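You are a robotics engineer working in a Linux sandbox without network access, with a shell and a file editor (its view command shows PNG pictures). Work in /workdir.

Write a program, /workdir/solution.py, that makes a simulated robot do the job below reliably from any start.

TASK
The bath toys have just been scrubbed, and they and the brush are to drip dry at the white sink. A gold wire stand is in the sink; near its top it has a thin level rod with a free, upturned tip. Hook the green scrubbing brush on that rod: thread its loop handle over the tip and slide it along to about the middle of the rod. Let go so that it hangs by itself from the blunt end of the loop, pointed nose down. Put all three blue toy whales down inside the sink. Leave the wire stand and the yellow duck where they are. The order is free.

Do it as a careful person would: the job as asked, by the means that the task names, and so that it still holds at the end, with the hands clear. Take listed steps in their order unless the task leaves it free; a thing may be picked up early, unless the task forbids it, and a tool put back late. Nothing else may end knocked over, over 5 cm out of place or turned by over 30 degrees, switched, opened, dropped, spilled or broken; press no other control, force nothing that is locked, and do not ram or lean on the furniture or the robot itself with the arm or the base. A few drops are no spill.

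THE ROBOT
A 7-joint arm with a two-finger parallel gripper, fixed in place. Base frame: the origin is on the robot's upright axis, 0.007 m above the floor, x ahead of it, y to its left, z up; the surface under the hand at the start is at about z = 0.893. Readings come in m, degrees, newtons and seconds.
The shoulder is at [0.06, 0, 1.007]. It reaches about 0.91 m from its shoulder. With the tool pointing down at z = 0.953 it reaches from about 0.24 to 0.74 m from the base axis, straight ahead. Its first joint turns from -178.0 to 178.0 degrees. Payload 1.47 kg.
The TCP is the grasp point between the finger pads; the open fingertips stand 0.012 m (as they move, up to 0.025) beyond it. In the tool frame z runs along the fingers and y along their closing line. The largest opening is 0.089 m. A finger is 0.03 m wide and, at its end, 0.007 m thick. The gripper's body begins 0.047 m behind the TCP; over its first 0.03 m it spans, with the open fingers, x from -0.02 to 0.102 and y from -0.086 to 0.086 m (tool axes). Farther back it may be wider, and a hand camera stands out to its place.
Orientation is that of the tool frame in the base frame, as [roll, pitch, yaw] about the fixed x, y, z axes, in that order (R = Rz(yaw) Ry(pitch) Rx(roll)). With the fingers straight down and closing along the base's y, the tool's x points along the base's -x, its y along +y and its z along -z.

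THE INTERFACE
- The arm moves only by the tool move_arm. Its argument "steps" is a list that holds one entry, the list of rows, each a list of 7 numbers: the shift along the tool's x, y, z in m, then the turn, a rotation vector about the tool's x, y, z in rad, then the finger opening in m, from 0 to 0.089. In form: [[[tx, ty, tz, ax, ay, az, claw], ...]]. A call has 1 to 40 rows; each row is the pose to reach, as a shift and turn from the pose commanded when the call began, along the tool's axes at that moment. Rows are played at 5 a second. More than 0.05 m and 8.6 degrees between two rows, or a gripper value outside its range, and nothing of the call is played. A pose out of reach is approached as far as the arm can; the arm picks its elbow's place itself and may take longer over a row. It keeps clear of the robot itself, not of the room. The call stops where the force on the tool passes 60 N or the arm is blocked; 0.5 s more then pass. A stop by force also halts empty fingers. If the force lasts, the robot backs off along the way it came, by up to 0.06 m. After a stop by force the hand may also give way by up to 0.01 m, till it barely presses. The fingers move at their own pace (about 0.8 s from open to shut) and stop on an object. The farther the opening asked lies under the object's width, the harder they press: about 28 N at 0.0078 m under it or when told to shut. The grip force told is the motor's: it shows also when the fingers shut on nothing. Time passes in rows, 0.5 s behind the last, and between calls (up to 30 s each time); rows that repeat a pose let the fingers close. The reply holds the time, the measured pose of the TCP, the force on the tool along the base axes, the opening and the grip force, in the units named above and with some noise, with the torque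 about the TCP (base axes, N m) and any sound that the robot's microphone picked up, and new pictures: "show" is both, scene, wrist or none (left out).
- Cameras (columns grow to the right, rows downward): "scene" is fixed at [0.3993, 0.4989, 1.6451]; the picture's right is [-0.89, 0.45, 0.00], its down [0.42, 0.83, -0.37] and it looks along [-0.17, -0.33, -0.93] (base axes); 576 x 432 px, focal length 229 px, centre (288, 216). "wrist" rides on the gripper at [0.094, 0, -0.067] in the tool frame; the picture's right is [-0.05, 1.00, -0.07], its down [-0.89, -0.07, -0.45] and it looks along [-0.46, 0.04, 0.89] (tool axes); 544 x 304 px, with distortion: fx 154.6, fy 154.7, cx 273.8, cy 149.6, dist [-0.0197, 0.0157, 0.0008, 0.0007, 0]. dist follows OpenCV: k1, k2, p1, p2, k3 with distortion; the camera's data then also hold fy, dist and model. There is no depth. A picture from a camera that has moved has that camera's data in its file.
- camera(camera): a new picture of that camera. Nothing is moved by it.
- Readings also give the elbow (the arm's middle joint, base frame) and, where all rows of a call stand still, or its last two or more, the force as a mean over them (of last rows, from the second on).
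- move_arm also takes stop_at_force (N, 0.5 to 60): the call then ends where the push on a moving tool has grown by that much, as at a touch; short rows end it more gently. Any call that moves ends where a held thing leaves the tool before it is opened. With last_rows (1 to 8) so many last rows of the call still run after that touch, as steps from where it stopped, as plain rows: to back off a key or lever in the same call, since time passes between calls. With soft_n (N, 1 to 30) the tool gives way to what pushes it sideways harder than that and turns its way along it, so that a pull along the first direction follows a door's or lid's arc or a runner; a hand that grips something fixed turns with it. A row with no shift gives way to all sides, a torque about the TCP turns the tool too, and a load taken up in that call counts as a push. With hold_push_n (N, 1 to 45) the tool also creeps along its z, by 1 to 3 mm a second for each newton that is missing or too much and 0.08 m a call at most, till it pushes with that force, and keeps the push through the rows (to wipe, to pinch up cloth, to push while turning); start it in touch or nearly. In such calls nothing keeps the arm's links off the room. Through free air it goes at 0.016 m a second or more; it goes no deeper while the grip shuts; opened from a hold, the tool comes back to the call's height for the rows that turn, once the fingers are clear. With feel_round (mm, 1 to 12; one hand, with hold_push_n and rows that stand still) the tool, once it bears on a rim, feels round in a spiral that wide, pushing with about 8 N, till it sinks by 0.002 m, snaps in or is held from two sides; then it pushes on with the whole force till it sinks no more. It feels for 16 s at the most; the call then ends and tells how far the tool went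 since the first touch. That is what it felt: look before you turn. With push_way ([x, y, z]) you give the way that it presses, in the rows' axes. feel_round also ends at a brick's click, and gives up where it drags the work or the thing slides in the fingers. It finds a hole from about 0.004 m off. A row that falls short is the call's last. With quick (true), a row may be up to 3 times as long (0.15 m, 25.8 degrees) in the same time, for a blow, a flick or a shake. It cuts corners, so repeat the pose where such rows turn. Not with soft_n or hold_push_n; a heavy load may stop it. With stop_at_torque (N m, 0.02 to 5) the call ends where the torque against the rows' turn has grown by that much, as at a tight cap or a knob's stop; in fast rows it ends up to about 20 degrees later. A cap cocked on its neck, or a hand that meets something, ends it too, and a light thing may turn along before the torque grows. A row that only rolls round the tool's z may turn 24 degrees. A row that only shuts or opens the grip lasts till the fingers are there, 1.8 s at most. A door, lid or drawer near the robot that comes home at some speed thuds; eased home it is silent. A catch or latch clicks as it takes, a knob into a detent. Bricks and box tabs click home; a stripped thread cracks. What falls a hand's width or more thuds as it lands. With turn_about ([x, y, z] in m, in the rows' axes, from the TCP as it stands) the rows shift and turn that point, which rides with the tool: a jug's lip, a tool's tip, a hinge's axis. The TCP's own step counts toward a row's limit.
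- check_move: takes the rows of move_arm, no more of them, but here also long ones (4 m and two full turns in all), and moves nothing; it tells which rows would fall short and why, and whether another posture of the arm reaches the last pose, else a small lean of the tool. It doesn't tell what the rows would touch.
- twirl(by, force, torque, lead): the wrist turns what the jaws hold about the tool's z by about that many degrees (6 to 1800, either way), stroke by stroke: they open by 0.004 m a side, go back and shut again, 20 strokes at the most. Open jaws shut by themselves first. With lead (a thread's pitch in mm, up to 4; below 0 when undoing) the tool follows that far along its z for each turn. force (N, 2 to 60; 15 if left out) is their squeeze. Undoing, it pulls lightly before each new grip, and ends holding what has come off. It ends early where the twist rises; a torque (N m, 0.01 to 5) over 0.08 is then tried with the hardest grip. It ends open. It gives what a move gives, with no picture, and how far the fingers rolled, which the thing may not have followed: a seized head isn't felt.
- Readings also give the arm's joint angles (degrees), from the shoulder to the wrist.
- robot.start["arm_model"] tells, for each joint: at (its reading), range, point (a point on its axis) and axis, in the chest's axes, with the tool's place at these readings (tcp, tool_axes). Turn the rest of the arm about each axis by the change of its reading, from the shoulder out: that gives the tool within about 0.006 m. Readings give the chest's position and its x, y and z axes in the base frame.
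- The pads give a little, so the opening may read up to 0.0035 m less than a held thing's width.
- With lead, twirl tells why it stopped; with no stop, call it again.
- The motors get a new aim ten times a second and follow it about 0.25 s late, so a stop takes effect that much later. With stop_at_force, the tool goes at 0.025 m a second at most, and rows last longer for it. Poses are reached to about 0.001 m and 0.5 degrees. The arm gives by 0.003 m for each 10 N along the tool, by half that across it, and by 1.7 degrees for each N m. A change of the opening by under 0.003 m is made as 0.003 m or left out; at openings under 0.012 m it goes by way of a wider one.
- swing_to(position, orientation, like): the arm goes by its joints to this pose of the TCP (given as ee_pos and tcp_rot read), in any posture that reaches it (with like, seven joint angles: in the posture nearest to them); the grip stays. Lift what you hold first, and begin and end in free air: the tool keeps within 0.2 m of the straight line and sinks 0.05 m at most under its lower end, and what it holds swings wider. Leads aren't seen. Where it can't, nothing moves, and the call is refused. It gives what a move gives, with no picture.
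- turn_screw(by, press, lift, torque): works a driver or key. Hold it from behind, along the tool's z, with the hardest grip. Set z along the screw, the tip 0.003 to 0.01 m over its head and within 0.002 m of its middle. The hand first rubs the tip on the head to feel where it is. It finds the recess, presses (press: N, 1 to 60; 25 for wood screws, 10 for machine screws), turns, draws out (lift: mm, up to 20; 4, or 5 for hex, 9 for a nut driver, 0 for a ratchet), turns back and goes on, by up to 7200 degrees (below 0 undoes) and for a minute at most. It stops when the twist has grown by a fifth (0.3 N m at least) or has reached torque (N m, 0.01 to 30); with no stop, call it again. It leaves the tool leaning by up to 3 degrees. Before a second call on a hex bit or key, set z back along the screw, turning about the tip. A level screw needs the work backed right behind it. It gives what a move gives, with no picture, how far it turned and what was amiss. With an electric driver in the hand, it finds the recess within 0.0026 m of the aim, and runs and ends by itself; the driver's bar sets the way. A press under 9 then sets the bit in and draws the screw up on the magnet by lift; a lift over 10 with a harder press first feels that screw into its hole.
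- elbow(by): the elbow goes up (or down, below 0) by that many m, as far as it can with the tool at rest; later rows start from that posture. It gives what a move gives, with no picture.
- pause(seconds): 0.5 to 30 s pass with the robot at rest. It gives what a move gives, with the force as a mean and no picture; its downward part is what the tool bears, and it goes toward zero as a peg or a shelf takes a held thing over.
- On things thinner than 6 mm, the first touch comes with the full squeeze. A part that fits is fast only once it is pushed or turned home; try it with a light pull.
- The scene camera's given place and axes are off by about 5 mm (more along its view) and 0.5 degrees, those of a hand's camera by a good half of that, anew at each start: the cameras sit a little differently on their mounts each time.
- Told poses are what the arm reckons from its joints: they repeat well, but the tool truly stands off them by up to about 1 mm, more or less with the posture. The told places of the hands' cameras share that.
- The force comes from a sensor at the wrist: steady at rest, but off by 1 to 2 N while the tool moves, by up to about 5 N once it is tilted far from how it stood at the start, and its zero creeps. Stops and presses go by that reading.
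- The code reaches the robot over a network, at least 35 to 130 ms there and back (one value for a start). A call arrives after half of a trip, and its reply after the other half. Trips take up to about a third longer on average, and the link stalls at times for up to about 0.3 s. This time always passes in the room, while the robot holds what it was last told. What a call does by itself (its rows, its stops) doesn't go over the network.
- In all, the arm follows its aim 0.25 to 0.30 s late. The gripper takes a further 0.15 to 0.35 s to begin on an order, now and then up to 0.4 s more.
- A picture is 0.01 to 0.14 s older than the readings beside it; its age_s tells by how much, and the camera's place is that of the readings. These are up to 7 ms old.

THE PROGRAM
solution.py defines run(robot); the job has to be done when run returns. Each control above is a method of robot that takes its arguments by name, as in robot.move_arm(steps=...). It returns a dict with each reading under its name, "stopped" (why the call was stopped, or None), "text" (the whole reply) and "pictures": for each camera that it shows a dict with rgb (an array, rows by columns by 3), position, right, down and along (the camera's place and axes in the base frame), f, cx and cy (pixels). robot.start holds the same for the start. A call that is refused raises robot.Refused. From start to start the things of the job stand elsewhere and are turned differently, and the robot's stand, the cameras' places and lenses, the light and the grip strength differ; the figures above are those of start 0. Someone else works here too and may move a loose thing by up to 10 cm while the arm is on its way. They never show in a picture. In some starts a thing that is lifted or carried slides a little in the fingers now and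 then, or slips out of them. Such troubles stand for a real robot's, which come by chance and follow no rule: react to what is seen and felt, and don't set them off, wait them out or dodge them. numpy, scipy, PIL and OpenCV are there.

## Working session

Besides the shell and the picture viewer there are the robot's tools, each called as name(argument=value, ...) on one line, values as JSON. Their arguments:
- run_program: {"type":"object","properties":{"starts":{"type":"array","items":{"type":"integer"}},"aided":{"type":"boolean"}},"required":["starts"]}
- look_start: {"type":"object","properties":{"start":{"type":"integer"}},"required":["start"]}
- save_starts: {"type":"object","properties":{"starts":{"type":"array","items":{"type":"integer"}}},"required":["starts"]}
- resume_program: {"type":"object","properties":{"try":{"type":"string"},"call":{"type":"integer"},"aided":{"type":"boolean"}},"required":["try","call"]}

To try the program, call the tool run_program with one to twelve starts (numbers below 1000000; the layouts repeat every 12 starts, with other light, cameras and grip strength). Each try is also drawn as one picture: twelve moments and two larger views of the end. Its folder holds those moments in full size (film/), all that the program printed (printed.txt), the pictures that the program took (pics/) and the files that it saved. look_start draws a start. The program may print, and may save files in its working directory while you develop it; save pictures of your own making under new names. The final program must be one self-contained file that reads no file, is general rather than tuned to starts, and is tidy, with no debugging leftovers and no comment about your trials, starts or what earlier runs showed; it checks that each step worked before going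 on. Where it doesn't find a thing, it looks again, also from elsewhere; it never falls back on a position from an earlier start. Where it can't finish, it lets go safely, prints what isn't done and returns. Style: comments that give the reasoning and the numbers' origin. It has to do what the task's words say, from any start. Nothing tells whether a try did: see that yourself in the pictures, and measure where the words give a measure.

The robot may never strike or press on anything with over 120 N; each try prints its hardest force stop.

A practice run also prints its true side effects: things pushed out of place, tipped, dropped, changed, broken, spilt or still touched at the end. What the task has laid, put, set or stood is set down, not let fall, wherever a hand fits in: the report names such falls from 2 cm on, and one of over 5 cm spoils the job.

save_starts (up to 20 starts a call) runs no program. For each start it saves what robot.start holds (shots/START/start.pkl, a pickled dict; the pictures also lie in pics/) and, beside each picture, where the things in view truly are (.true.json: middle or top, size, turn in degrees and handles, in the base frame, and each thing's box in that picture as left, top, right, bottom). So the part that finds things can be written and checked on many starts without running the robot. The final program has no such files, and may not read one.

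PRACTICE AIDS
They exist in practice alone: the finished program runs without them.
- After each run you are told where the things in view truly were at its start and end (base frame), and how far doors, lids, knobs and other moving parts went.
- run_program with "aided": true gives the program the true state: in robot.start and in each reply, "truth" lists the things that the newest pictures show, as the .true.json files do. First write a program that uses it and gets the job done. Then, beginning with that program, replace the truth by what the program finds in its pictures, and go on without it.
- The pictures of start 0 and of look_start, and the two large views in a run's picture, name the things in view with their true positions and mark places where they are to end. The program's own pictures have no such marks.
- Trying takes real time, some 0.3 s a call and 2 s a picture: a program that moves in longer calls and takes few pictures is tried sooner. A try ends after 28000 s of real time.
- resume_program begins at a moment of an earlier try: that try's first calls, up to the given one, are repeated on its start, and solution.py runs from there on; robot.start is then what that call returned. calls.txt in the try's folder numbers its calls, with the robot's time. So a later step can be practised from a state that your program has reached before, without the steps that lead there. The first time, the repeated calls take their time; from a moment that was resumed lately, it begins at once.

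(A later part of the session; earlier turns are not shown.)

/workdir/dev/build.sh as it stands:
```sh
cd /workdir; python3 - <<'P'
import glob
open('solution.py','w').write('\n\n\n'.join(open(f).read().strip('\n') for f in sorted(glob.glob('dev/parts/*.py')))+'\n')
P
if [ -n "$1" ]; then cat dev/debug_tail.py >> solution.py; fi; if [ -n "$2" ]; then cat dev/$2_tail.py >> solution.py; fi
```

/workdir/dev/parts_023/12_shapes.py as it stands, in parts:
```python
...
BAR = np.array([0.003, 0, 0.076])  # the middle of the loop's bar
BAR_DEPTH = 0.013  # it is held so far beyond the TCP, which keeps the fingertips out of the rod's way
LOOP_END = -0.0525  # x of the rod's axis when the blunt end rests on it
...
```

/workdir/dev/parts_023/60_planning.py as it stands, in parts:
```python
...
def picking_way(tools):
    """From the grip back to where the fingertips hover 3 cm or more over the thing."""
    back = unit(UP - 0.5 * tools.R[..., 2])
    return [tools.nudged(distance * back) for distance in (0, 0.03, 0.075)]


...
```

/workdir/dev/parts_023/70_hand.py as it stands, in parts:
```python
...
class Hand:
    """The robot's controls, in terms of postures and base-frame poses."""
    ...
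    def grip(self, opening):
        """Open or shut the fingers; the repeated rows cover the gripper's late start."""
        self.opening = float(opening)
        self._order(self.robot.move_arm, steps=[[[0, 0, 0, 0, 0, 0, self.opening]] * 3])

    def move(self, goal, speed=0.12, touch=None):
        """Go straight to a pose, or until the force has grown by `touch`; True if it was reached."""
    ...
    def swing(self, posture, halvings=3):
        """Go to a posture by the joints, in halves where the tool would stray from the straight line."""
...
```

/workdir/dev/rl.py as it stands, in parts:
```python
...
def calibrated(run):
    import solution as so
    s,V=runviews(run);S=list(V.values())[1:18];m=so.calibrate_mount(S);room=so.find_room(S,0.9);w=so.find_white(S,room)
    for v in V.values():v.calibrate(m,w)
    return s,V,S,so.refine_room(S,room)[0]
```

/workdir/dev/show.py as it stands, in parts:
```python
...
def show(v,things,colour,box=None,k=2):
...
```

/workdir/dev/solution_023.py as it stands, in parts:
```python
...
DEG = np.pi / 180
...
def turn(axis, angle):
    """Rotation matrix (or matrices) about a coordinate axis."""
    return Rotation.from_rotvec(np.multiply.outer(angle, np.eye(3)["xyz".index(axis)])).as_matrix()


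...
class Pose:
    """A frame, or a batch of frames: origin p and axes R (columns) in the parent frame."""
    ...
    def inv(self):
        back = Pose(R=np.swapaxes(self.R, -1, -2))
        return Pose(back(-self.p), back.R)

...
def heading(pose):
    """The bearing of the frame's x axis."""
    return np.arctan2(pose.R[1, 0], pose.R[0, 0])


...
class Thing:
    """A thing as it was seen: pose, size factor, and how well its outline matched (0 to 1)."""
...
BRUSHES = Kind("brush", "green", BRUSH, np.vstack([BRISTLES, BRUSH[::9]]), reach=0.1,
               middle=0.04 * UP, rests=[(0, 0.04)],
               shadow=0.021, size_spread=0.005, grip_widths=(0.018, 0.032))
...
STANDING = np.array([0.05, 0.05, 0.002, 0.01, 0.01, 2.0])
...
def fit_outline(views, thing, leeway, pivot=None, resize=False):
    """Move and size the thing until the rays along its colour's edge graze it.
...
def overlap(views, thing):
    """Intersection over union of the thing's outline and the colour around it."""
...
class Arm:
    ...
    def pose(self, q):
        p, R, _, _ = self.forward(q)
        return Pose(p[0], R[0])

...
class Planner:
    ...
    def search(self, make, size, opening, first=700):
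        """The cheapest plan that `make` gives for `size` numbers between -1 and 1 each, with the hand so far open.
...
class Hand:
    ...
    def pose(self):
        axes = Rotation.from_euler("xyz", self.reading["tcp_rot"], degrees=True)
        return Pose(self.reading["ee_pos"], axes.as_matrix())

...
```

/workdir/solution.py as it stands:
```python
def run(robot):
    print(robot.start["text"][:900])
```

```bash
cd /workdir && sh dev/build.sh && cmp solution.py dev/solution_023.py && echo restored; cat dev/debug_tail.py | head -60; python3 - <<'P'
import glob,re
for f in sorted(glob.glob('/workdir/runs/01[267]_start*/log.txt')+glob.glob('/workdir/runs/02[01]_start*/log.txt')):
    L=open(f).read().split('\n');out=[]
    for i,l in enumerate(L[:-1]):
        if l.startswith(' fit_outline') and ' brush [' in l and L[i+1].startswith(' refine_stand'):
            out.append(re.search(r'd\[.*',l).group(0))
    if out: print(f.split('/')[3],out[0],'|',out[-1])
P
```

```text
restored


# ======== DEV ONLY
import pickle as _pk, time as _tm, traceback as _tb
np.set_printoptions(precision=3, suppress=True, linewidth=220)
def _strip(r): return {**r, 'pictures': {c: {k: v for k, v in p.items() if k != 'rgb'} for c, p in r.get('pictures', {}).items()}}
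class _Rec:
    def __init__(s, robot): s.r = robot; s.start = robot.start; s.Refused = robot.Refused; s.log = []
    def __getattr__(s, name):
        def call(**kw):
            try: r = getattr(s.r, name)(**kw)
            except s.Refused as e:
                s.log.append((name, kw, str(e))); print('   REFUSED', name, e); raise
            s.log.append((name, kw, _strip(r)))
            if name != 'camera':
                x = ''
                if name == 'swing_to': x = 'dq %s' % np.round(np.array(r['joint angles']) - kw['like']).astype(int)
                print('   #%d t%.0f %s p%s q%s F%s w%.4f %s %s' % (len(s.log), r['t'], name[:5], np.array(r['ee_pos']), np.round(r['joint angles']).astype(int), r['force'], r['gripper_width'], x, (r['stopped'] or '')[:90]))
            return r
        return call
def _fmt(t, room=None):
    P = t.pose if room is None else room.inv @ t.pose
    return '%s %s rpy%s s%.2f m%.2f' % (t.kind.name, P.p, Rotation.from_matrix(P.R).as_euler('xyz', degrees=True).round().astype(int), t.scale, t.match)
def _wrap(name, show, owner=None):
    f = getattr(owner, name) if owner else globals()[name]
    def g(*a, **k):
        t = _tm.process_time(); _depth[0] += not owner
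        try: r = f(*a, **k)
        finally: _depth[0] -= not owner
        if not _depth[0]: print(' %s [%.1fs]' % (name, _tm.process_time() - t), show(r, *a))
        return r
    setattr(owner, name, g) if owner else globals().__setitem__(name, g)
_depth = [0]
def _gaps(P, q, w):
    c, r = P.arm.bulk(q, P.arm.hand(w)); g = (P.distance(c) - r).min(0) * 1000; n = len(LINKS)
    return 'arm %d(#%d) hand %d fing %d' % (g[:n].min(), g[:n].argmin(), g[n:][r[n:] > .012].min(), g[n:][r[n:] < .012].min())
_wrap('fit_outline', lambda r, v, t, *_: _fmt(r) + ' d%s a%s' % ((t.pose.inv(r.pose.p) * 1000).round(1), Rotation.from_matrix(t.pose.R.T @ r.pose.R).as_rotvec(degrees=True).round(1)))
_wrap('find_at', lambda r, v, k, p: _fmt(r) + ' d%s' % ((r.pose.p - p) * 1000).round())
_wrap('find_things', lambda r, *a: '\n     '.join([''] + [_fmt(t) for t in r]))
_wrap('find_hanging', lambda r, v, st: _fmt(r, st))
for _n in ('refine_room', 'refine_stand'): _wrap(_n, lambda r, *a: '%s yaw %.1f share %.2f' % (r[0].p, heading(r[0]) / DEG, r[1]))
for _n in ('plan_whale', 'plan_brush', 'plan_fallen'):
    _wrap(_n, lambda rr, P, *a: ' || '.join('cost %.2f room%s z%s %s' % (r.cost, P.room.inv(r.way[0].p), (P.room.R.T @ r.way[0].R[:, 2]).round(2), _gaps(P, r.postures, r.opening) + ' op%.3f' % r.opening) for r in rr))
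_wrap('route', lambda r, *a: '%d risk %.2f' % (len(r[0]), r[1]), Planner)
_run = run
def run(robot):
    import contextlib, io
    rec = _Rec(robot); out = io.StringIO()
    try:
        with contextlib.redirect_stdout(out): _run(rec)
    except Exception: print('CRASH', _tb.format_exc()[-400:], file=out)
    finally:
        print('\n'.join(l for l in out.getvalue().split('\n') if not l.startswith(' ')))
        open('log.txt', 'w').write(out.getvalue())
        _pk.dump((_strip(robot.start), rec.log), open('calls.pkl', 'wb'))
012_start12 d[-7.7  0.9 -1.7] a[0.7 7.6 0.7] | d[-3.8 -0.5 -3. ] a[-0.3  4.2  0.2]
012_start13 d[ 0.7 -0.7  1.3] a[-0.9  0.6 -0.9] | d[0.1 0.4 0. ] a[ 0.5  1.2 -0.6]
012_start14 d[ 1.1 -0.6 -0.1] a[-0.3  0.4 -0.5] | d[ 1.4 -0.7 -0.8] a[ 0.   0.4 -0.3]
012_start15 d[-4.6 -1.6  0.6] a[-1.   3.1 -0.4] | d[-8.8 -1.4 -2.6] a[-1.   5.8 -0.5]
012_start16 d[-3.3 -1.1 -1.7] a[-0.7  4.8 -0.3] | d[-2.3 -1.3 -2.1] a[-0.9  4.3 -0.5]
012_start17 d[-5.1 -1.8 -4. ] a[-1.2  5.6 -1.2] | d[-5.6 -1.3 -4. ] a[-1.   6.2 -0.6]
012_start18 d[-0.3 -0.8 -1.2] a[-2.1  0.6 -0.9] | d[-1.2  0.9 -3.2] a[0.4 2.2 0.5]
012_start19 d[ 6.6 -1.  -0.4] a[-1.4 -2.7 -0.4] | d[ 7.4  0.5 -2. ] a[ 0.1 -2.9  0.3]
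012_start20 d[-5.7 -0.6  0.8] a[-1.2  5.4 -0.4] | d[-3.4  1.2 -4.3] a[ 1.   5.4 -0.1]
012_start21 d[-2.5  1.1 -0.3] a[1.  4.  0.1] | d[-0.5  0.7 -0.1] a[ 0.7  2.5 -0.4]
012_start22 d[-3.7 -2.3 -1.6] a[-1.6  5.5 -1. ] | d[-3.7 -2.5 -1.5] a[-1.5  5.2 -0.8]
012_start23 d[-0.2 -1.   0.7] a[-0.9  1.1 -0.4] | d[-2.7 -0.2 -3.5] a[0.5 4.7 0.5]
016_start24 d[-0.3 -2.3 -0.2] a[-1.8  1.9 -0.9] | d[ 0.3 -1.7 -0.7] a[-0.7  1.2 -0.3]
016_start25 d[ 9.3 -0.  -3.4] a[-0.6 -5.  -0.2] | d[ 8.3  0.5 -3.8] a[-0.2 -3.1 -0.5]
016_start26 d[-2.9  0.2 -0.4] a[0.2 4.5 0.6] | d[-2.6 -1.4 -0.4] a[-0.7  3.9  0.1]
016_start27 d[ 1.3 -1.4 -1.7] a[-1.5 -0.4 -0.6] | d[-0.4 -2.1 -4.9] a[-2.   2.3 -1. ]
016_start28 d[-1.2  0.8 -0.8] a[-0.3  1.8 -0.8] | d[-6.5 -1.6 -2.2] a[-1.6  4.5 -2.3]
016_start29 d[-6.8  0.7 -1.8] a[1.  6.9 1.2] | d[-7.1 -1.2 -1.3] a[-0.1  6.8  0.4]
016_start30 d[-7.4 -1.6 -1.9] a[-1.5  6.7 -1.5] | d[-7.3 -0.5 -2.7] a[-0.9  6.  -0.9]
016_start31 d[-10.   -1.2  -2.7] a[-0.9  6.9 -1. ] | d[-8.3 -2.1 -3.4] a[-1.6  7.  -1.4]
016_start32 d[ 5.3 -3.2 -5.6] a[-2.3 -4.6 -0.7] | d[ 7.2 -3.1 -5.8] a[-2.4 -4.  -0.3]
016_start33 d[-3.4 -0.2  0.9] a[-0.1  3.5 -0.2] | d[-2.5 -0.5  0.1] a[-0.3  2.4 -0.2]
016_start34 d[ 3.7  0.7 -7. ] a[ 0.  -1.  -0.9] | d[ 5.9  1.3 -3.7] a[ 0.5 -4.2 -0.4]
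016_start35 d[-7.4 -2.  -3.3] a[-1.   7.5 -0.9] | d[-5.6 -1.4 -3. ] a[-0.9  5.5 -0.6]
017_start100 d[-2.5  0.1 -0.5] a[ 0.  3. -0.] | d[-3.6 -0.4 -3.1] a[-0.1  5.2 -0.1]
017_start101 d[-5.7 -0.4 -2. ] a[0.1 5.3 0.1] | d[-5.8 -0.3 -2.6] a[0.  5.5 0.1]
017_start102 d[ 2.4  0.8 -1.4] a[ 0.  -0.9 -0. ] | d[ 2.3  0.7 -2.5] a[ 0.  -0.8  0. ]
017_start103 d[-8.3 -0.8 -2.2] a[0.  9.1 0.1] | d[-8.3 -0.9 -2.9] a[-0.1  9.   0.1]
017_start104 d[-7.8 -0.1 -1. ] a[ 0.1  8.4 -0. ] | d[-7.5 -0.4 -2.2] a[ 0.1  7.8 -0. ]
017_start105 d[-2.  -0.2 -1.8] a[ 0.   3.5 -0. ] | d[-2.1 -0.5 -2. ] a[-0.   4.  -0.1]
017_start106 d[-0.7  0.   1.4] a[-0.   3.3 -0.1] | d[-4.2 -0.1 -4. ] a[0.  7.9 0. ]
017_start107 d[-5.9  0.   0.3] a[ 0.1  6.3 -0.1] | d[-6.4 -0.6 -0.2] a[ 0.   6.7 -0. ]
017_start108 d[-8.7  0.  -1.9] a[0.1 8.  0.2] | d[-8.2 -0.3 -2. ] a[0.1 7.5 0.1]
017_start109 d[-10.1   1.   -3.8] a[0.1 6.6 0.1] | d[-3.7  0.9  0. ] a[ 0.1  0.7 -0. ]
017_start110 d[-4.3 -0.6  1.1] a[-0.   4.5 -0.1] | d[-2.8 -0.5  0.4] a[-0.1  3.7 -0.1]
017_start111 d[-2.5 -0.2  0.8] a[-0.   3.4  0. ] | d[-3.7 -0.3  1. ] a[-0.1  4.6  0. ]
020_start36 d[-1.3 -0.   2. ] a[-0.1  1.7 -0. ] | d[-1.5 -0.2  1.1] a[-0.   1.8  0. ]
020_start37 d[-4.2 -0.1  2.3] a[-0.1  4.6 -0. ] | d[-3.1 -0.1  0.8] a[-0.   2.9  0. ]
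020_start38 d[-0.8 -0.5  0.2] a[-0.   1.5  0. ] | d[-4.7 -0.5 -3.8] a[-0.   7.   0.1]
020_start39 d[-3.2  0.1  1.4] a[-0.   3.5  0. ] | d[-3.9 -0.4  1.1] a[0.  4.1 0. ]
020_start43 d[-2.5 -0.7 -1.6] a[-0.   0.3 -0.1] | d[-6.3 -0.4 -4.4] a[-0.1  3.7 -0.1]
020_start47 d[-6.   0.7 -5.3] a[0.1 4.7 0.1] | d[-3.   0.5 -3.6] a[0.  1.6 0. ]
021_start41 d[ 6.4 -1.1 -2.2] a[-0.  -2.2  0.1] | d[ 6.2 -0.4 -2.5] a[-0.  -2.3  0. ]
021_start42 d[-4.6 -0.   0.5] a[-0.   4.9 -0.1] | d[-7.1 -0.2 -2.6] a[-0.1  8.3 -0.2]
```

```bash
cd /workdir; sh dev/build.sh dbg && sed -i 's/^BAR_DEPTH = 0.013/BAR_DEPTH = 0.005/' solution.py && grep -n "^BAR_DEPTH" solution.py
```

```text
169:BAR_DEPTH = 0.005  # it is held so far beyond the TCP, which keeps the fingertips out of the rod's way
```

run_program(starts=[124,112,128,32], aided=true)

```text
start 124: the program ran to its end; ended at 311 s after 200 calls; force stops 0; side effects: none; picture: runs/026_start124/film.png
truly, at the start (base frame, m): scrubbing brush middle [0.621, -0.04, 0.937], turned -49.0 degrees; roll stand arm top [0.351, -0.458, 1.08], turned -118.0 degrees; toy whale middle [0.573, 0.142, 0.92], turned -107.0 degrees; utility sink middle [0.365, -0.639, 0.425], turned -129.0 degrees; toy whale middle [0.842, -0.095, 0.92], turned 53.0 degrees; toy whale middle [0.776, 0.087, 0.92], turned 7.0 degrees
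truly, at the end (base frame, m): scrubbing brush middle [0.357, -0.452, 1.025], turned 62.0 degrees; roll stand arm top [0.353, -0.455, 1.08], turned -118.0 degrees; toy whale middle [0.204, -0.643, 0.57], turned 40.0 degrees; utility sink middle [0.365, -0.639, 0.425], turned -129.0 degrees; toy whale middle [0.252, -0.609, 0.57], turned 106.0 degrees; toy whale middle [0.118, -0.604, 0.57], turned 95.0 degrees; tap spout middle [0.491, -0.742, 1.125], turned to 0.0 degrees (shut 0.0, open 60.0)
truly, parts that move: sun lotion bottle flip lid turns from 0 (shut) to 150 (open) degrees: -0 at the start, -0 to -0 on the way, -0 at the end; tap spout turns from 0 (shut) to 60 (open) degrees: 0 at the start, 0 to 0 on the way, 0 at the end; washing machine soap drawer slides from 0 (shut) to 200 (open) mm: 0 at the start, 0 to 0 on the way, 0 at the end; hot tap turns from 0 (shut) to 85 (open) degrees: 0 at the start, 0 to 0 on the way, 0 at the end; cold tap turns from 0 (shut) to 85 (open) degrees: -0 at the start, -0 to -0 on the way, -0 at the end; second counter drawer slides from 0 (shut) to 390 (open) mm: 0 at the start, 0 to 0 on the way, 0 at the end
Looking again: the brush is not where it was.
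The brush hangs on the rod and the whales are in the sink.

start 112: the program ran to its end; ended at 424 s after 280 calls; force stops 0; side effects: none; picture: runs/026_start112/film.png
truly, at the start (base frame, m): scrubbing brush middle [0.621, -0.04, 0.937], turned -49.0 degrees; roll stand arm top [0.351, -0.458, 1.08], turned -118.0 degrees; toy whale middle [0.573, 0.142, 0.92], turned -107.0 degrees; utility sink middle [0.365, -0.639, 0.425], turned -129.0 degrees; toy whale middle [0.842, -0.095, 0.92], turned 53.0 degrees; toy whale middle [0.776, 0.087, 0.92], turned 7.0 degrees; sun lotion bottle flip lid middle [0.512, -0.299, 1.072], turned to -0.0 degrees (shut 0.0, open 150.0); sun lotion bottle middle [0.512, -0.299, 0.982], turned -28.0 degrees
truly, at the end (base frame, m): scrubbing brush middle [0.356, -0.452, 1.025], turned 62.0 degrees; toy whale middle [0.178, -0.624, 0.57], turned 72.0 degrees; utility sink middle [0.365, -0.639, 0.425], turned -129.0 degrees; toy whale middle [0.195, -0.685, 0.57], turned -43.0 degrees; toy whale middle [0.195, -0.555, 0.57], turned 72.0 degrees; tap spout middle [0.491, -0.742, 1.125], turned to 0.0 degrees (shut 0.0, open 60.0)
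truly, parts that move: sun lotion bottle flip lid turns from 0 (shut) to 150 (open) degrees: -0 at the start, -0 to -0 on the way, -0 at the end; tap spout turns from 0 (shut) to 60 (open) degrees: 0 at the start, 0 to 0 on the way, 0 at the end; hot tap turns from 0 (shut) to 85 (open) degrees: 0 at the start, 0 to 0 on the way, 0 at the end; cold tap turns from 0 (shut) to 85 (open) degrees: -0 at the start, -0 to -0 on the way, -0 at the end
Looking again: the brush is not where it was.
Looking again: the brush is not where it was.
Looking again: the brush is not where it was.
The brush hangs on the rod and the whales are in the sink.

start 128: the program ran to its end; ended at 295 s after 201 calls; force stops 0; side effects: none; picture: runs/026_start128/film.png
truly, at the start (base frame, m): scrubbing brush middle [0.573, 0.051, 0.947], turned 38.0 degrees; roll stand arm top [0.478, -0.162, 1.089], turned -88.0 degrees; toy whale middle [0.514, 0.364, 0.929], turned -96.0 degrees; utility sink middle [0.608, -0.325, 0.435], turned -95.0 degrees; toy whale middle [0.578, 0.503, 0.929], turned 11.0 degrees; toy whale middle [0.634, 0.304, 0.929], turned 0.0 degrees
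truly, at the end (base frame, m): scrubbing brush middle [0.479, -0.157, 1.034], turned 91.0 degrees; roll stand arm top [0.478, -0.162, 1.089], turned -88.0 degrees; toy whale middle [0.529, -0.458, 0.579], turned 110.0 degrees; utility sink middle [0.608, -0.325, 0.435], turned -95.0 degrees; toy whale middle [0.611, -0.46, 0.579], turned -93.0 degrees; toy whale middle [0.46, -0.414, 0.579], turned 156.0 degrees; tap spout middle [0.77, -0.34, 1.135], turned to 0.0 degrees (shut 0.0, open 60.0); measuring jug middle [0.553, -0.772, 0.979], turned -155.0 degrees
truly, parts that move: serum bottle flip lid turns from 0 (shut) to 150 (open) degrees: -0 at the start, -0 to -0 on the way, -0 at the end; tap spout turns from 0 (shut) to 60 (open) degrees: 0 at the start, 0 to 0 on the way, 0 at the end; hot tap turns from 0 (shut) to 85 (open) degrees: 0 at the start, 0 to 0 on the way, 0 at the end; cold tap turns from 0 (shut) to 85 (open) degrees: -0 at the start, -0 to -0 on the way, -0 at the end; second counter drawer slides from 0 (shut) to 390 (open) mm: 0 at the start, 0 to 0 on the way, 0 at the end
Looking again: the brush is not where it was.
The brush hangs on the rod and the whales are in the sink.

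start 32: the program ran to its end; ended at 259 s after 163 calls; force stops 0; side effects: none; picture: runs/026_start32/film.png
truly, at the start (base frame, m): scrubbing brush middle [0.573, 0.051, 0.947], turned 38.0 degrees; roll stand arm top [0.478, -0.162, 1.089], turned -88.0 degrees; toy whale middle [0.514, 0.364, 0.929], turned -96.0 degrees; utility sink middle [0.608, -0.325, 0.435], turned -95.0 degrees; toy whale middle [0.578, 0.503, 0.929], turned 11.0 degrees; toy whale middle [0.634, 0.304, 0.929], turned 0.0 degrees; rubber duck middle [0.447, 0.581, 0.926], turned 85.0 degrees
truly, at the end (base frame, m): scrubbing brush middle [0.478, -0.157, 1.034], turned 91.0 degrees; roll stand arm top [0.478, -0.162, 1.089], turned -88.0 degrees; toy whale middle [0.519, -0.422, 0.579], turned -60.0 degrees; utility sink middle [0.608, -0.325, 0.435], turned -95.0 degrees; toy whale middle [0.427, -0.37, 0.579], turned 122.0 degrees; toy whale middle [0.435, -0.457, 0.579], turned 174.0 degrees; tap spout middle [0.77, -0.34, 1.135], turned to 0.0 degrees (shut 0.0, open 60.0)
truly, parts that move: serum bottle flip lid turns from 0 (shut) to 150 (open) degrees: -0 at the start, -0 to -0 on the way, -0 at the end; tap spout turns from 0 (shut) to 60 (open) degrees: 0 at the start, 0 to 0 on the way, 0 at the end; hand soap pump slides from 0 (shut) to 12 (open) mm: -0 at the start, -0 to -0 on the way, -0 at the end; hot tap turns from 0 (shut) to 85 (open) degrees: 0 at the start, 0 to 0 on the way, 0 at the end; cold tap turns from 0 (shut) to 85 (open) degrees: -0 at the start, -0 to -0 on the way, -0 at the end
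The brush hangs on the rod and the whales are in the sink.
```

```bash
cd /workdir; cat dev/tr.py; for s in 124 112 128; do echo == $s; grep -B4 "Looking again" runs/026_start$s/log.txt | cut -c1-150; done; python3 dev/tr.py 026_start124 "scrubbing brush" "roll stand arm" | cut -c1-160 | head -40
```

```text
# tr.py RUN [name..]: truth changes per call
import sys,pickle,numpy as np
s,L=pickle.load(open(f'runs/{sys.argv[1]}/calls.pkl','rb'));last={}
for n,(name,kw,r) in enumerate(L,1):
    if isinstance(r,str):continue
    for key in sys.argv[2:]:
        T=[(t.get('centre',t.get('top')),t.get('yaw'),t.get('tilt')) for t in r.get('truth',[]) if key in t['name']]
        new=[t for t in T if t not in last.setdefault(key,[])]
        if new: print(n,name,r.get('t'),key,new);last[key]+=new
== 124
   #38 t59 swing p[ 0.469 -0.406  1.242] q[-55  -2  14  88 -13  62 -52] F[0.0, -0.3, -0.2] w0.0600 dq [-17   0  16   0   1   0   0] 
   #39 t62 swing p[ 0.614 -0.031  1.047] q[ -28    1   33  111  -32   53 -111] F[-0.1, -0.2, 0.2] w0.0600 dq [-35   0  35   0  -1   0   1] 
 fit_outline [0.0s] brush [ 0.574 -0.031  0.894] rpy[ 0  0 35] s1.00 m0.39 d[-36.3 -29.7   0.2] a[ 0.  -0.1 82.7]
   #41 t63 move_ p[ 0.616 -0.032  1.048] q[ -28    1   33  110  -32   53 -111] F[-0.3, 0.0, -0.1] w0.0600  
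Looking again: the brush is not where it was.
== 112
   #38 t62 swing p[ 0.489 -0.361  1.291] q[-36   4   2  68 -15  80 -78] F[-0.2, -0.2, 0.0] w0.0599 dq [-3  0  3  0  0  0  0] 
   #39 t63 swing p[ 0.616 -0.03   1.048] q[ -14    1   20  112  -35   52 -108] F[0.2, -0.2, 0.0] w0.0599 dq [-18   0  18   0   0   0   1] 
 fit_outline [0.0s] brush [ 0.658 -0.043  0.895] rpy[  0   0 -49] s1.00 m0.79 d[27.2 24.2  0.6] a[ 0.1 -0.1 -0.9]
   #41 t64 move_ p[ 0.615 -0.033  1.048] q[ -14    0   20  112  -35   52 -108] F[0.0, -0.2, 0.2] w0.0599  
Looking again: the brush is not where it was.
--
 fit_outline [0.0s] brush [ 0.701 -0.054  0.896] rpy[  0   0 -49] s1.00 m0.93 d[-5.9 -0.8  2.4] a[-0.1  0.1 -0.3]
   #79 t116 move_ p[ 0.705 -0.057  0.976] q[   6   20   -4   98  -35   45 -108] F[-0.2, -0.2, 0.0] w0.0599  
 fit_outline [0.0s] brush [ 0.711 -0.052  0.893] rpy[  0   0 -40] s1.00 m0.87 d[5.1 8.9 0. ] a[0.2 0.2 8.4]
   #81 t118 move_ p[ 0.694 -0.046  1.049] q[   6   15   -3   94  -32   54 -112] F[0.1, 0.2, -0.3] w0.0599  
Looking again: the brush is not where it was.
--
 fit_outline [0.0s] brush [ 0.705 -0.056  0.895] rpy[  0   0 -48] s1.00 m0.98 d[-2.   0.2  0.9] a[ 0.  -0.   0.5]
   #191 t314 move_ p[ 0.708 -0.059  0.975] q[   3   21   -2   97  -34   44 -110] F[0.5, 0.0, -0.2] w0.0596  
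 fit_outline [0.0s] brush [ 0.713 -0.049  0.894] rpy[  0   0 -36] s1.00 m0.91 d[-0.3 11.2 -0.1] a[ 0.1  0.3 11.5]
   #193 t316 move_ p[ 0.698 -0.048  1.049] q[   4   16   -1   92  -31   55 -115] F[0.1, -0.1, -0.1] w0.0596  
Looking again: the brush is not where it was.
== 128
 fit_outline [0.0s] brush [0.574 0.052 0.903] rpy[ 0  0 38] s1.00 m0.99 d[-0.4 -0.   2.2] a[0.  0.1 0.1]
   #43 t60 move_ p[0.579 0.056 1.013] q[ -8  -3  10 119  18  49 134] F[0.0, 0.1, -0.3] w0.0600  
 fit_outline [0.0s] brush [0.572 0.12  0.904] rpy[ 0  0 39] s1.00 m0.97 d[39.5 54.5  2.9] a[-0.2  0.1  1. ]
   #45 t62 move_ p[0.574 0.051 1.059] q[ -9  -6   9 114  16  57 135] F[0.3, 0.0, -0.1] w0.0600  
Looking again: the brush is not where it was.
1 camera None scrubbing brush [([0.621, -0.04, 0.937], -49.0, 0)]
1 camera None roll stand arm [([0.351, -0.458, 1.08], -118.0, None)]
39 swing_to 61.6 scrubbing brush [([0.552, -0.062, 0.937], -49.0, 0)]
40 camera None scrubbing brush [([0.539, -0.067, 0.937], -49.0, 0)]
82 move_arm 120.3 scrubbing brush [([0.529, -0.056, 1.011], -49.0, 0)]
83 swing_to 122.8 scrubbing brush [([0.505, -0.094, 1.165], -68.0, 8)]
84 swing_to 128.0 scrubbing brush [([0.232, -0.445, 1.227], 61.0, 73)]
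85 swing_to 129.5 scrubbing brush [([0.243, -0.401, 1.052], 62.0, 73)]
87 move_arm 130.5 scrubbing brush [([0.244, -0.398, 1.053], 62.0, 71)]
89 move_arm 133.3 scrubbing brush [([0.288, -0.421, 1.053], 61.0, 71)]
91 move_arm 135.8 scrubbing brush [([0.308, -0.433, 1.055], 60.0, 72)]
93 move_arm 139.4 scrubbing brush [([0.354, -0.458, 1.052], 62.0, 72)]
95 move_arm 141.0 scrubbing brush [([0.357, -0.451, 1.035], 61.0, 73)]
96 move_arm 143.3 scrubbing brush [([0.357, -0.451, 1.027], 60.0, 73)]
96 move_arm 143.3 roll stand arm [([0.353, -0.455, 1.08], -118.0, None)]
97 move_arm 145.4 scrubbing brush [([0.359, -0.449, 1.025], 62.0, 62)]
98 move_arm 147.6 scrubbing brush [([0.357, -0.452, 1.025], 62.0, 65)]
```

```bash
cd /workdir; grep -n "^BAR_DEPTH" solution.py; python3 dev/tr.py 026_start112 "scrubbing brush" | cut -c1-120 | head -8; python3 dev/tr.py 026_start128 "scrubbing brush" | cut -c1-120 | head -5; grep -n -B12 "Looking again" runs/026_start112/log.txt | sed -n 15,42p | cut -c1-200
```

```text
169:BAR_DEPTH = 0.005  # it is held so far beyond the TCP, which keeps the fingertips out of the rod's way
1 camera None scrubbing brush [([0.621, -0.04, 0.937], -49.0, 0)]
39 swing_to 63.3 scrubbing brush [([0.645, -0.045, 0.937], -49.0, 0)]
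40 camera None scrubbing brush [([0.669, -0.05, 0.937], -48.0, 0)]
41 move_arm 64.2 scrubbing brush [([0.707, -0.059, 0.937], -48.0, 0)]
233 move_arm 369.0 scrubbing brush [([0.706, -0.06, 0.937], -49.0, 0)]
234 move_arm 370.7 scrubbing brush [([0.699, -0.051, 1.01], -49.0, 1)]
235 swing_to 373.3 scrubbing brush [([0.528, -0.28, 1.207], -141.0, 40)]
236 swing_to 376.8 scrubbing brush [([0.261, -0.361, 1.136], 61.0, 76)]
1 camera None scrubbing brush [([0.573, 0.051, 0.947], 38.0, 0)]
43 move_arm 60.4 scrubbing brush [([0.572, 0.121, 0.947], 39.0, 0)]
86 move_arm 114.4 scrubbing brush [([0.573, 0.12, 0.947], 38.0, 0)]
87 move_arm 116.0 scrubbing brush [([0.566, 0.116, 1.02], 39.0, 0)]
88 swing_to 117.6 scrubbing brush [([0.452, 0.053, 1.104], 38.0, 0)]
85-   #71 t106 move_ p[ 0.15  -0.667  1.264] q[-81  16  -1  64   1  60  -1] F[0.3, 0.0, -0.2] w0.0599  
86- route [0.1s] 2 risk 0.00
87-   #72 t109 swing p[ 0.577 -0.304  1.268] q[-21  11  -3  65 -18  78 -98] F[0.2, -0.2, -0.1] w0.0599 dq [-1  0  1  0  0  0  0] 
88-   #73 t110 swing p[ 0.702 -0.05   1.046] q[   6   17   -4   92  -32   53 -113] F[0.1, -0.1, -0.4] w0.0599 dq [0 0 0 0 0 0 1] 
89- fit_outline [0.0s] brush [ 0.706 -0.058  0.895] rpy[  0   0 -48] s1.00 m0.98 d[-1.8 -1.7  1.7] a[ 0.1  0.  -0.4]
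90-   #75 t112 move_ p[ 0.7   -0.05   1.049] q[   6   16   -4   93  -32   53 -113] F[0.2, 0.1, 0.0] w0.0599  
91- fit_outline [0.0s] brush [ 0.706 -0.058  0.895] rpy[  0   0 -48] s1.00 m0.98 d[-0.4 -0.   1.8] a[ 0.1 -0.   0. ]
92-   #77 t114 move_ p[ 0.704 -0.058  1.004] q[   5   19   -4   96  -34   47 -110] F[0.3, -0.3, 0.1] w0.0599  
93- fit_outline [0.0s] brush [ 0.701 -0.054  0.896] rpy[  0   0 -49] s1.00 m0.93 d[-5.9 -0.8  2.4] a[-0.1  0.1 -0.3]
94-   #79 t116 move_ p[ 0.705 -0.057  0.976] q[   6   20   -4   98  -35   45 -108] F[-0.2, -0.2, 0.0] w0.0599  
95- fit_outline [0.0s] brush [ 0.711 -0.052  0.893] rpy[  0   0 -40] s1.00 m0.87 d[5.1 8.9 0. ] a[0.2 0.2 8.4]
96-   #81 t118 move_ p[ 0.694 -0.046  1.049] q[   6   15   -3   94  -32   54 -112] F[0.1, 0.2, -0.3] w0.0599  
97:Looking again: the brush is not where it was.
--
216- route [0.2s] 2 risk 0.01
217-   #183 t302 swing p[ 0.26  -0.548  1.287] q[-65  25  11  36 -30 102  10] F[0.7, -0.2, -0.6] w0.0596 dq [-3 -1  5  1 -3  0  1] 
218-   #184 t305 swing p[ 0.574 -0.384  1.183] q[-32  21   6  64 -31  78 -52] F[0.4, 0.2, -0.4] w0.0596 dq [-1  0  2  0 -1  0  0] 
219-   #185 t308 swing p[ 0.702 -0.051  1.047] q[   4   17   -1   91  -31   55 -115] F[0.5, -0.3, -0.1] w0.0596 dq [-1  0  1  0  0  0  0] 
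220- fit_outline [0.0s] brush [ 0.707 -0.058  0.895] rpy[  0   0 -48] s1.00 m0.98 d[-1.5 -0.9  0.7] a[ 0.1  0.  -0.3]
221-   #187 t309 move_ p[ 0.7   -0.052  1.049] q[   4   17   -1   91  -30   55 -115] F[0.4, -0.2, -0.2] w0.0596  
222- fit_outline [0.0s] brush [ 0.707 -0.058  0.895] rpy[  0   0 -48] s1.00 m0.97 d[-0.7 -0.1  1. ] a[ 0.1  0.1 -0.1]
223-   #189 t312 move_ p[ 0.706 -0.058  1.004] q[   3   19   -2   95  -32   49 -112] F[0.4, -0.4, -0.3] w0.0596  
224- fit_outline [0.0s] brush [ 0.705 -0.056  0.895] rpy[  0   0 -48] s1.00 m0.98 d[-2.   0.2  0.9] a[ 0.  -0.   0.5]
225-   #191 t314 move_ p[ 0.708 -0.059  0.975] q[   3   21   -2   97  -34   44 -110] F[0.5, 0.0, -0.2] w0.0596  
226- fit_outline [0.0s] brush [ 0.713 -0.049  0.894] rpy[  0   0 -36] s1.00 m0.91 d[-0.3 11.2 -0.1] a[ 0.1  0.3 11.5]
227-   #193 t316 move_ p[ 0.698 -0.048  1.049] q[   4   16   -1   92  -31   55 -115] F[0.1, -0.1, -0.1] w0.0596  
228:Looking again: the brush is not where it was.
```

```bash
cd /workdir; sh dev/build.sh && cmp solution.py dev/solution_023.py && cat > /tmp/t112.py <<'P'
import sys; sys.path[:0]=['/workdir','/workdir/dev']
from solution import *
import rl, show, pickle
s,V,S,room=rl.calibrated('026_start112')
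true=Thing(BRUSHES,Pose((0.707,-0.059,0.895),turn('z',-48*DEG)))
ims=[]
for n in (78,80,192,232):
    v=V[n]; f=fit_outline([v],true,STANDING,Pose(true.pose.p))
    print(n,round(overlap([v],true),2),round(f.match,2),(true.pose.inv(f.pose.p)*1e3).round(1),round(heading(f.pose)/DEG,1))
    ims.append(show.show(v,[true,f],'green',None,2)[::1,::1])
cv2.imwrite('/tmp/o.png',cv2.resize(np.vstack([np.hstack(ims[:2]),np.hstack(ims[2:])]),None,fx=.75,fy=.75,interpolation=cv2.INTER_AREA))
P
python3 /tmp/t112.py
```

```text
78 0.95 0.93 [-6.3 -1.1  0.9] -48.9
80 0.87 0.88 [-2.3 -1.9  0.7] -50.6
192 0.89 0.91 [-2.5  6.3 -0. ] -41.8
232 0.91 0.92 [-2.2  7.   0.8] -40.8
```

View /tmp/o.png

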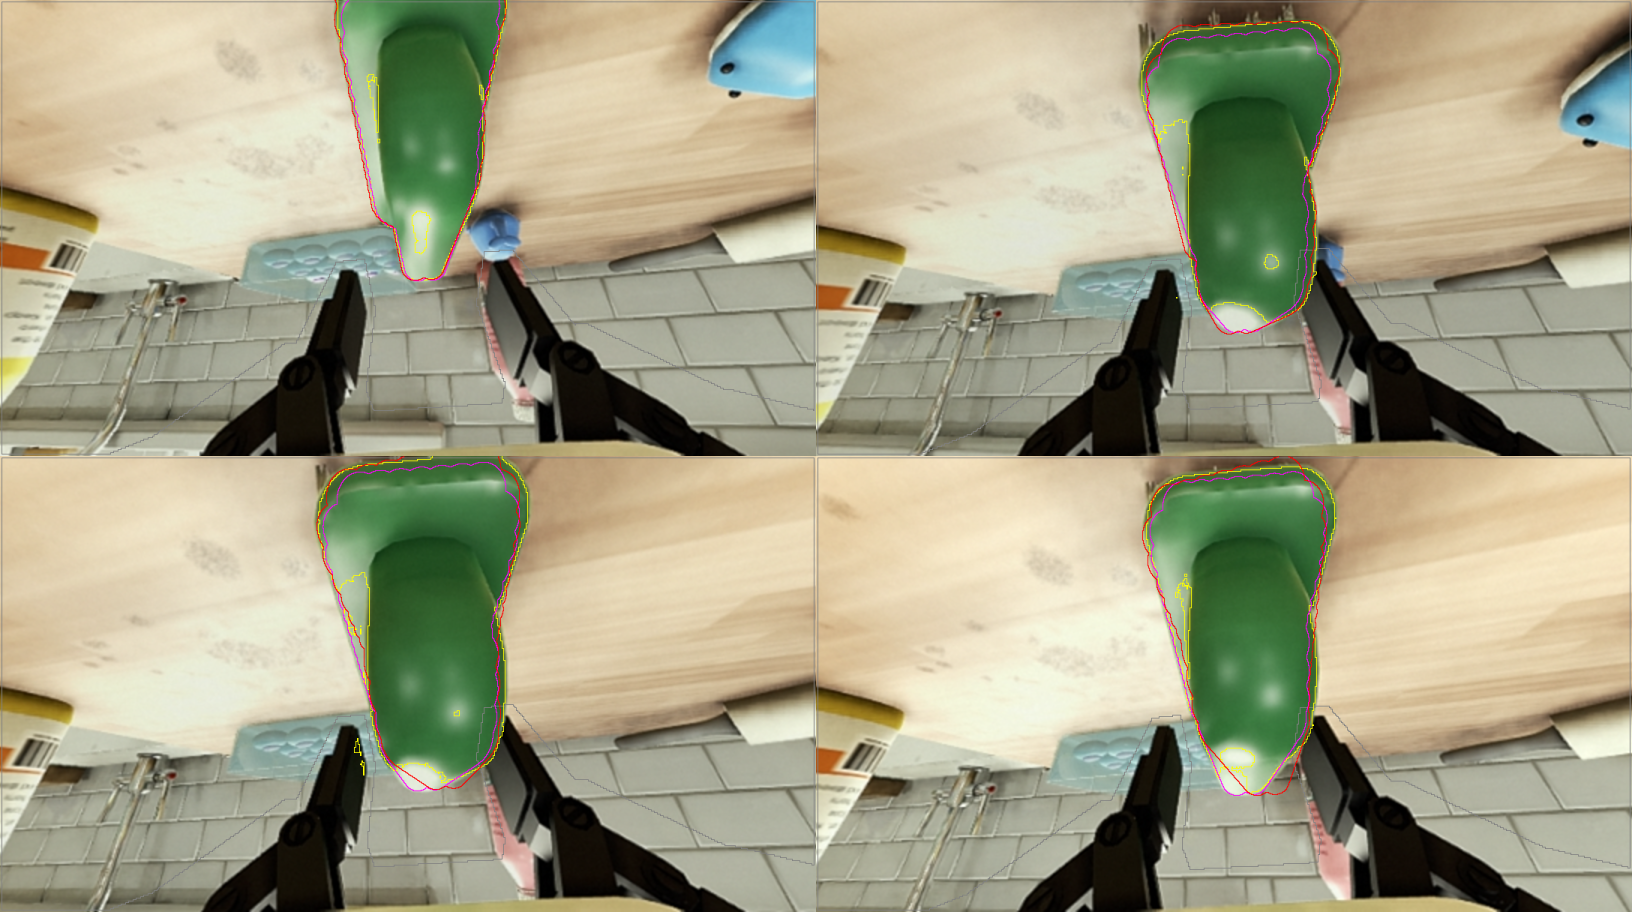

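```bash
cd /workdir; cat > dev/depth_tail.py <<'P'

# ======== DEV ONLY: grip from the grasp pose, DEEPER further in, lift and carry
def run(robot):
    hand = Hand(robot)
    def say(w): print(w, hand.pose.p.round(3), hand.width, hand.reading["stopped"])
    hand.opening = 0.06
    hand.move(hand.pose @ Pose((0, 0, DEEPER))); hand.grip(0); say('grip')
    hand.move(picking_way(hand.pose)[-1], 0.08); say('lift')
    q = hand.posture
    for goal in (q + np.radians([-12, -9, 0, -12, 4, 21, -56 * np.sign(q[6])]), q):
        if hand.shut: break
        try: hand.swing(goal)
        except Setback: pass
        say('swing')
P
sh dev/build.sh; (echo "DEEPER = 0.0"; cat dev/depth_tail.py) >> solution.py
```

```text
(no output)
```

resume_program(try="023_start124", call=46, aided=true)

```text
start 124: the program ran to its end; ended at 72 s after 5 calls; force stops 0; side effects: none; picture: runs/027_start124/film.png
truly, at the start (base frame, m): scrubbing brush middle [0.621, -0.04, 0.937], turned -49.0 degrees; roll stand arm top [0.351, -0.458, 1.08], turned -118.0 degrees; toy whale middle [0.573, 0.142, 0.92], turned -107.0 degrees; utility sink middle [0.365, -0.639, 0.425], turned -129.0 degrees; toy whale middle [0.842, -0.095, 0.92], turned 53.0 degrees; toy whale middle [0.776, 0.087, 0.92], turned 7.0 degrees
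truly, at the end (base frame, m): scrubbing brush middle [0.487, -0.448, 0.869], turned 147.0 degrees; toy whale middle [0.573, 0.142, 0.92], turned -107.0 degrees; utility sink middle [0.365, -0.639, 0.425], turned -129.0 degrees; toy whale middle [0.842, -0.095, 0.92], turned 53.0 degrees; toy whale middle [0.776, 0.087, 0.92], turned 7.0 degrees; laundry capsule middle [0.721, -0.271, 0.909], turned 46.0 degrees; laundry capsule middle [0.694, -0.304, 0.909], turned 43.0 degrees; laundry capsule middle [0.748, -0.238, 0.909], turned 46.0 degrees; laundry capsule middle [0.775, -0.204, 0.909], turned 50.0 degrees; laundry capsule middle [0.756, -0.3, 0.909], turned 52.0 degrees; laundry capsule middle [0.729, -0.333, 0.909], turned 55.0 degrees; capsule tub middle [0.768, -0.284, 0.921], turned -129.0 degrees; laundry capsule middle [0.784, -0.267, 0.909], turned 44.0 degrees; laundry capsule middle [0.811, -0.234, 0.909], turned 47.0 degrees; laundry capsule middle [0.792, -0.329, 0.909], turned 46.0 degrees; laundry capsule middle [0.765, -0.362, 0.909], turned 50.0 degrees
truly, parts that move: tap spout turns from 0 (shut) to 60 (open) degrees: 0 at the start, 0 to 0 on the way, 0 at the end; washing machine soap drawer slides from 0 (shut) to 200 (open) mm: 0 at the start, 0 to 0 on the way, 0 at the end
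grip [ 0.62 -0.04  0.98] 0.026 None
lift [ 0.61  -0.03   1.054] 0.026 None
swing [ 0.54  -0.145  1.182] 0.0 the held thing left the tool; the commanded pose is now the measured one
```

```bash
cd /workdir && sed -i 's/^DEEPER = .*/DEEPER = 0.008/' solution.py && grep -n "^DEEPER" solution.py
```

```text
1542:DEEPER = 0.008
```

resume_program(try="023_start124", call=46, aided=true)

```text
start 124: the program ran to its end; ended at 74 s after 6 calls; force stops 0; side effects: scrub brush is still touched; picture: runs/028_start124/film.png
truly, at the start (base frame, m): scrubbing brush middle [0.621, -0.04, 0.937], turned -49.0 degrees; roll stand arm top [0.351, -0.458, 1.08], turned -118.0 degrees; toy whale middle [0.573, 0.142, 0.92], turned -107.0 degrees; utility sink middle [0.365, -0.639, 0.425], turned -129.0 degrees; toy whale middle [0.842, -0.095, 0.92], turned 53.0 degrees; toy whale middle [0.776, 0.087, 0.92], turned 7.0 degrees
truly, at the end (base frame, m): scrubbing brush middle [0.612, -0.032, 1.009], turned -48.0 degrees; toy whale middle [0.573, 0.142, 0.92], turned -107.0 degrees; utility sink middle [0.365, -0.639, 0.425], turned -129.0 degrees; toy whale middle [0.842, -0.095, 0.92], turned 53.0 degrees; toy whale middle [0.776, 0.087, 0.92], turned 7.0 degrees; rubber duck middle [0.757, 0.223, 0.916], turned 51.0 degrees; capsule tub middle [0.768, -0.284, 0.921], turned -129.0 degrees; washing machine soap drawer middle [0.743, 0.106, 0.765], slid to 0.0 (shut 0.0, open 0.2); sink sponge middle [0.895, 0.155, 0.912]; fabric rinse bottle middle [1.009, -0.193, 1.004], turned -179.0 degrees; lid middle [1.009, -0.193, 1.108], turned -179.0 degrees
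truly, parts that move: washing machine soap drawer slides from 0 (shut) to 200 (open) mm: 0 at the start, 0 to 0 on the way, 0 at the end
grip [ 0.622 -0.043  0.973] 0.0255 None
lift [ 0.613 -0.033  1.047] 0.0255 None
swing [ 0.535 -0.157  1.185] 0.0255 None
swing [ 0.613 -0.034  1.047] 0.0255 None
```

resume_program(try="018_start112", call=46, aided=true)

```text
start 112: the program ran to its end; ended at 74 s after 5 calls; force stops 0; side effects: none; picture: runs/029_start112/film.png
truly, at the start (base frame, m): scrubbing brush middle [0.621, -0.04, 0.937], turned -49.0 degrees; roll stand arm top [0.351, -0.458, 1.08], turned -118.0 degrees; toy whale middle [0.573, 0.142, 0.92], turned -107.0 degrees; utility sink middle [0.365, -0.639, 0.425], turned -129.0 degrees; toy whale middle [0.842, -0.095, 0.92], turned 53.0 degrees; toy whale middle [0.776, 0.087, 0.92], turned 7.0 degrees; sun lotion bottle flip lid middle [0.512, -0.299, 1.072], turned to -0.0 degrees (shut 0.0, open 150.0); sun lotion bottle middle [0.512, -0.299, 0.982], turned -28.0 degrees
truly, at the end (base frame, m): scrubbing brush middle [0.676, -0.208, 0.923], turned -132.0 degrees; roll stand arm top [0.351, -0.458, 1.08], turned -118.0 degrees; toy whale middle [0.573, 0.142, 0.92], turned -107.0 degrees; utility sink middle [0.365, -0.639, 0.425], turned -129.0 degrees; toy whale middle [0.842, -0.095, 0.92], turned 53.0 degrees; toy whale middle [0.776, 0.087, 0.92], turned 7.0 degrees; sun lotion bottle flip lid middle [0.512, -0.299, 1.072], turned to -0.0 degrees (shut 0.0, open 150.0); sun lotion bottle middle [0.512, -0.299, 0.982], turned -28.0 degrees; laundry capsule middle [0.727, -0.275, 0.91], turned 46.0 degrees; laundry capsule middle [0.756, -0.244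, 0.91], turned 46.0 degrees; laundry capsule middle [0.783, -0.212, 0.91], turned 50.0 degrees; laundry capsule middle [0.761, -0.304, 0.91], turned 54.0 degrees; capsule tub middle [0.777, -0.29, 0.921], turned -131.0 degrees; laundry capsule middle [0.79, -0.273, 0.91], turned 44.0 degrees; laundry capsule middle [0.733, -0.337, 0.91], turned 55.0 degrees; laundry capsule middle [0.818, -0.242, 0.91], turned 48.0 degrees
truly, parts that move: sun lotion bottle flip lid turns from 0 (shut) to 150 (open) degrees: -0 at the start, -0 to -0 on the way, -0 at the end; tap spout turns from 0 (shut) to 60 (open) degrees: 0 at the start, 0 to 0 on the way, 0 at the end
grip [ 0.622 -0.04   0.977] 0.0259 None
lift [ 0.612 -0.029  1.05 ] 0.0259 None
swing [ 0.568 -0.121  1.146] 0.0 the held thing left the tool; the commanded pose is now the measured one
```

resume_program(try="023_start128", call=46, aided=true)

```text
start 128: the program ran to its end; ended at 70 s after 6 calls; force stops 0; side effects: scrub brush is still touched; picture: runs/030_start128/film.png
truly, at the start (base frame, m): scrubbing brush middle [0.573, 0.051, 0.947], turned 38.0 degrees; roll stand arm top [0.478, -0.162, 1.089], turned -88.0 degrees; toy whale middle [0.514, 0.364, 0.929], turned -96.0 degrees; utility sink middle [0.608, -0.325, 0.435], turned -95.0 degrees; toy whale middle [0.578, 0.503, 0.929], turned 11.0 degrees; toy whale middle [0.634, 0.304, 0.929], turned 0.0 degrees
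truly, at the end (base frame, m): scrubbing brush middle [0.571, 0.047, 0.995], turned 39.0 degrees; roll stand arm top [0.478, -0.162, 1.089], turned -88.0 degrees; toy whale middle [0.514, 0.364, 0.929], turned -96.0 degrees; utility sink middle [0.608, -0.325, 0.435], turned -95.0 degrees; toy whale middle [0.578, 0.503, 0.929], turned 11.0 degrees; toy whale middle [0.634, 0.304, 0.929], turned 0.0 degrees; laundry capsule middle [0.697, 0.132, 0.918], turned 78.0 degrees; laundry capsule middle [0.701, 0.178, 0.918], turned 80.0 degrees; laundry capsule middle [0.738, 0.129, 0.918], turned 89.0 degrees; laundry capsule middle [0.742, 0.174, 0.918], turned 86.0 degrees; laundry capsule middle [0.705, 0.223, 0.918], turned 80.0 degrees; laundry capsule middle [0.779, 0.125, 0.918], turned 84.0 degrees; capsule tub middle [0.743, 0.195, 0.929], turned -95.0 degrees; laundry capsule middle [0.746, 0.219, 0.918], turned 78.0 degrees; laundry capsule middle [0.784, 0.17, 0.918], turned 80.0 degrees; laundry capsule middle [0.709, 0.268, 0.918], turned 84.0 degrees
truly, parts that move: serum bottle flip lid turns from 0 (shut) to 150 (open) degrees: -0 at the start, -0 to -0 on the way, -0 at the end; tap spout turns from 0 (shut) to 60 (open) degrees: 0 at the start, 0 to 0 on the way, 0 at the end
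grip [0.58  0.055 0.984] 0.0255 None
lift [0.572 0.05  1.058] 0.026 None
swing [ 0.518 -0.02   1.193] 0.026 None
swing [0.572 0.05  1.058] 0.026 None
```

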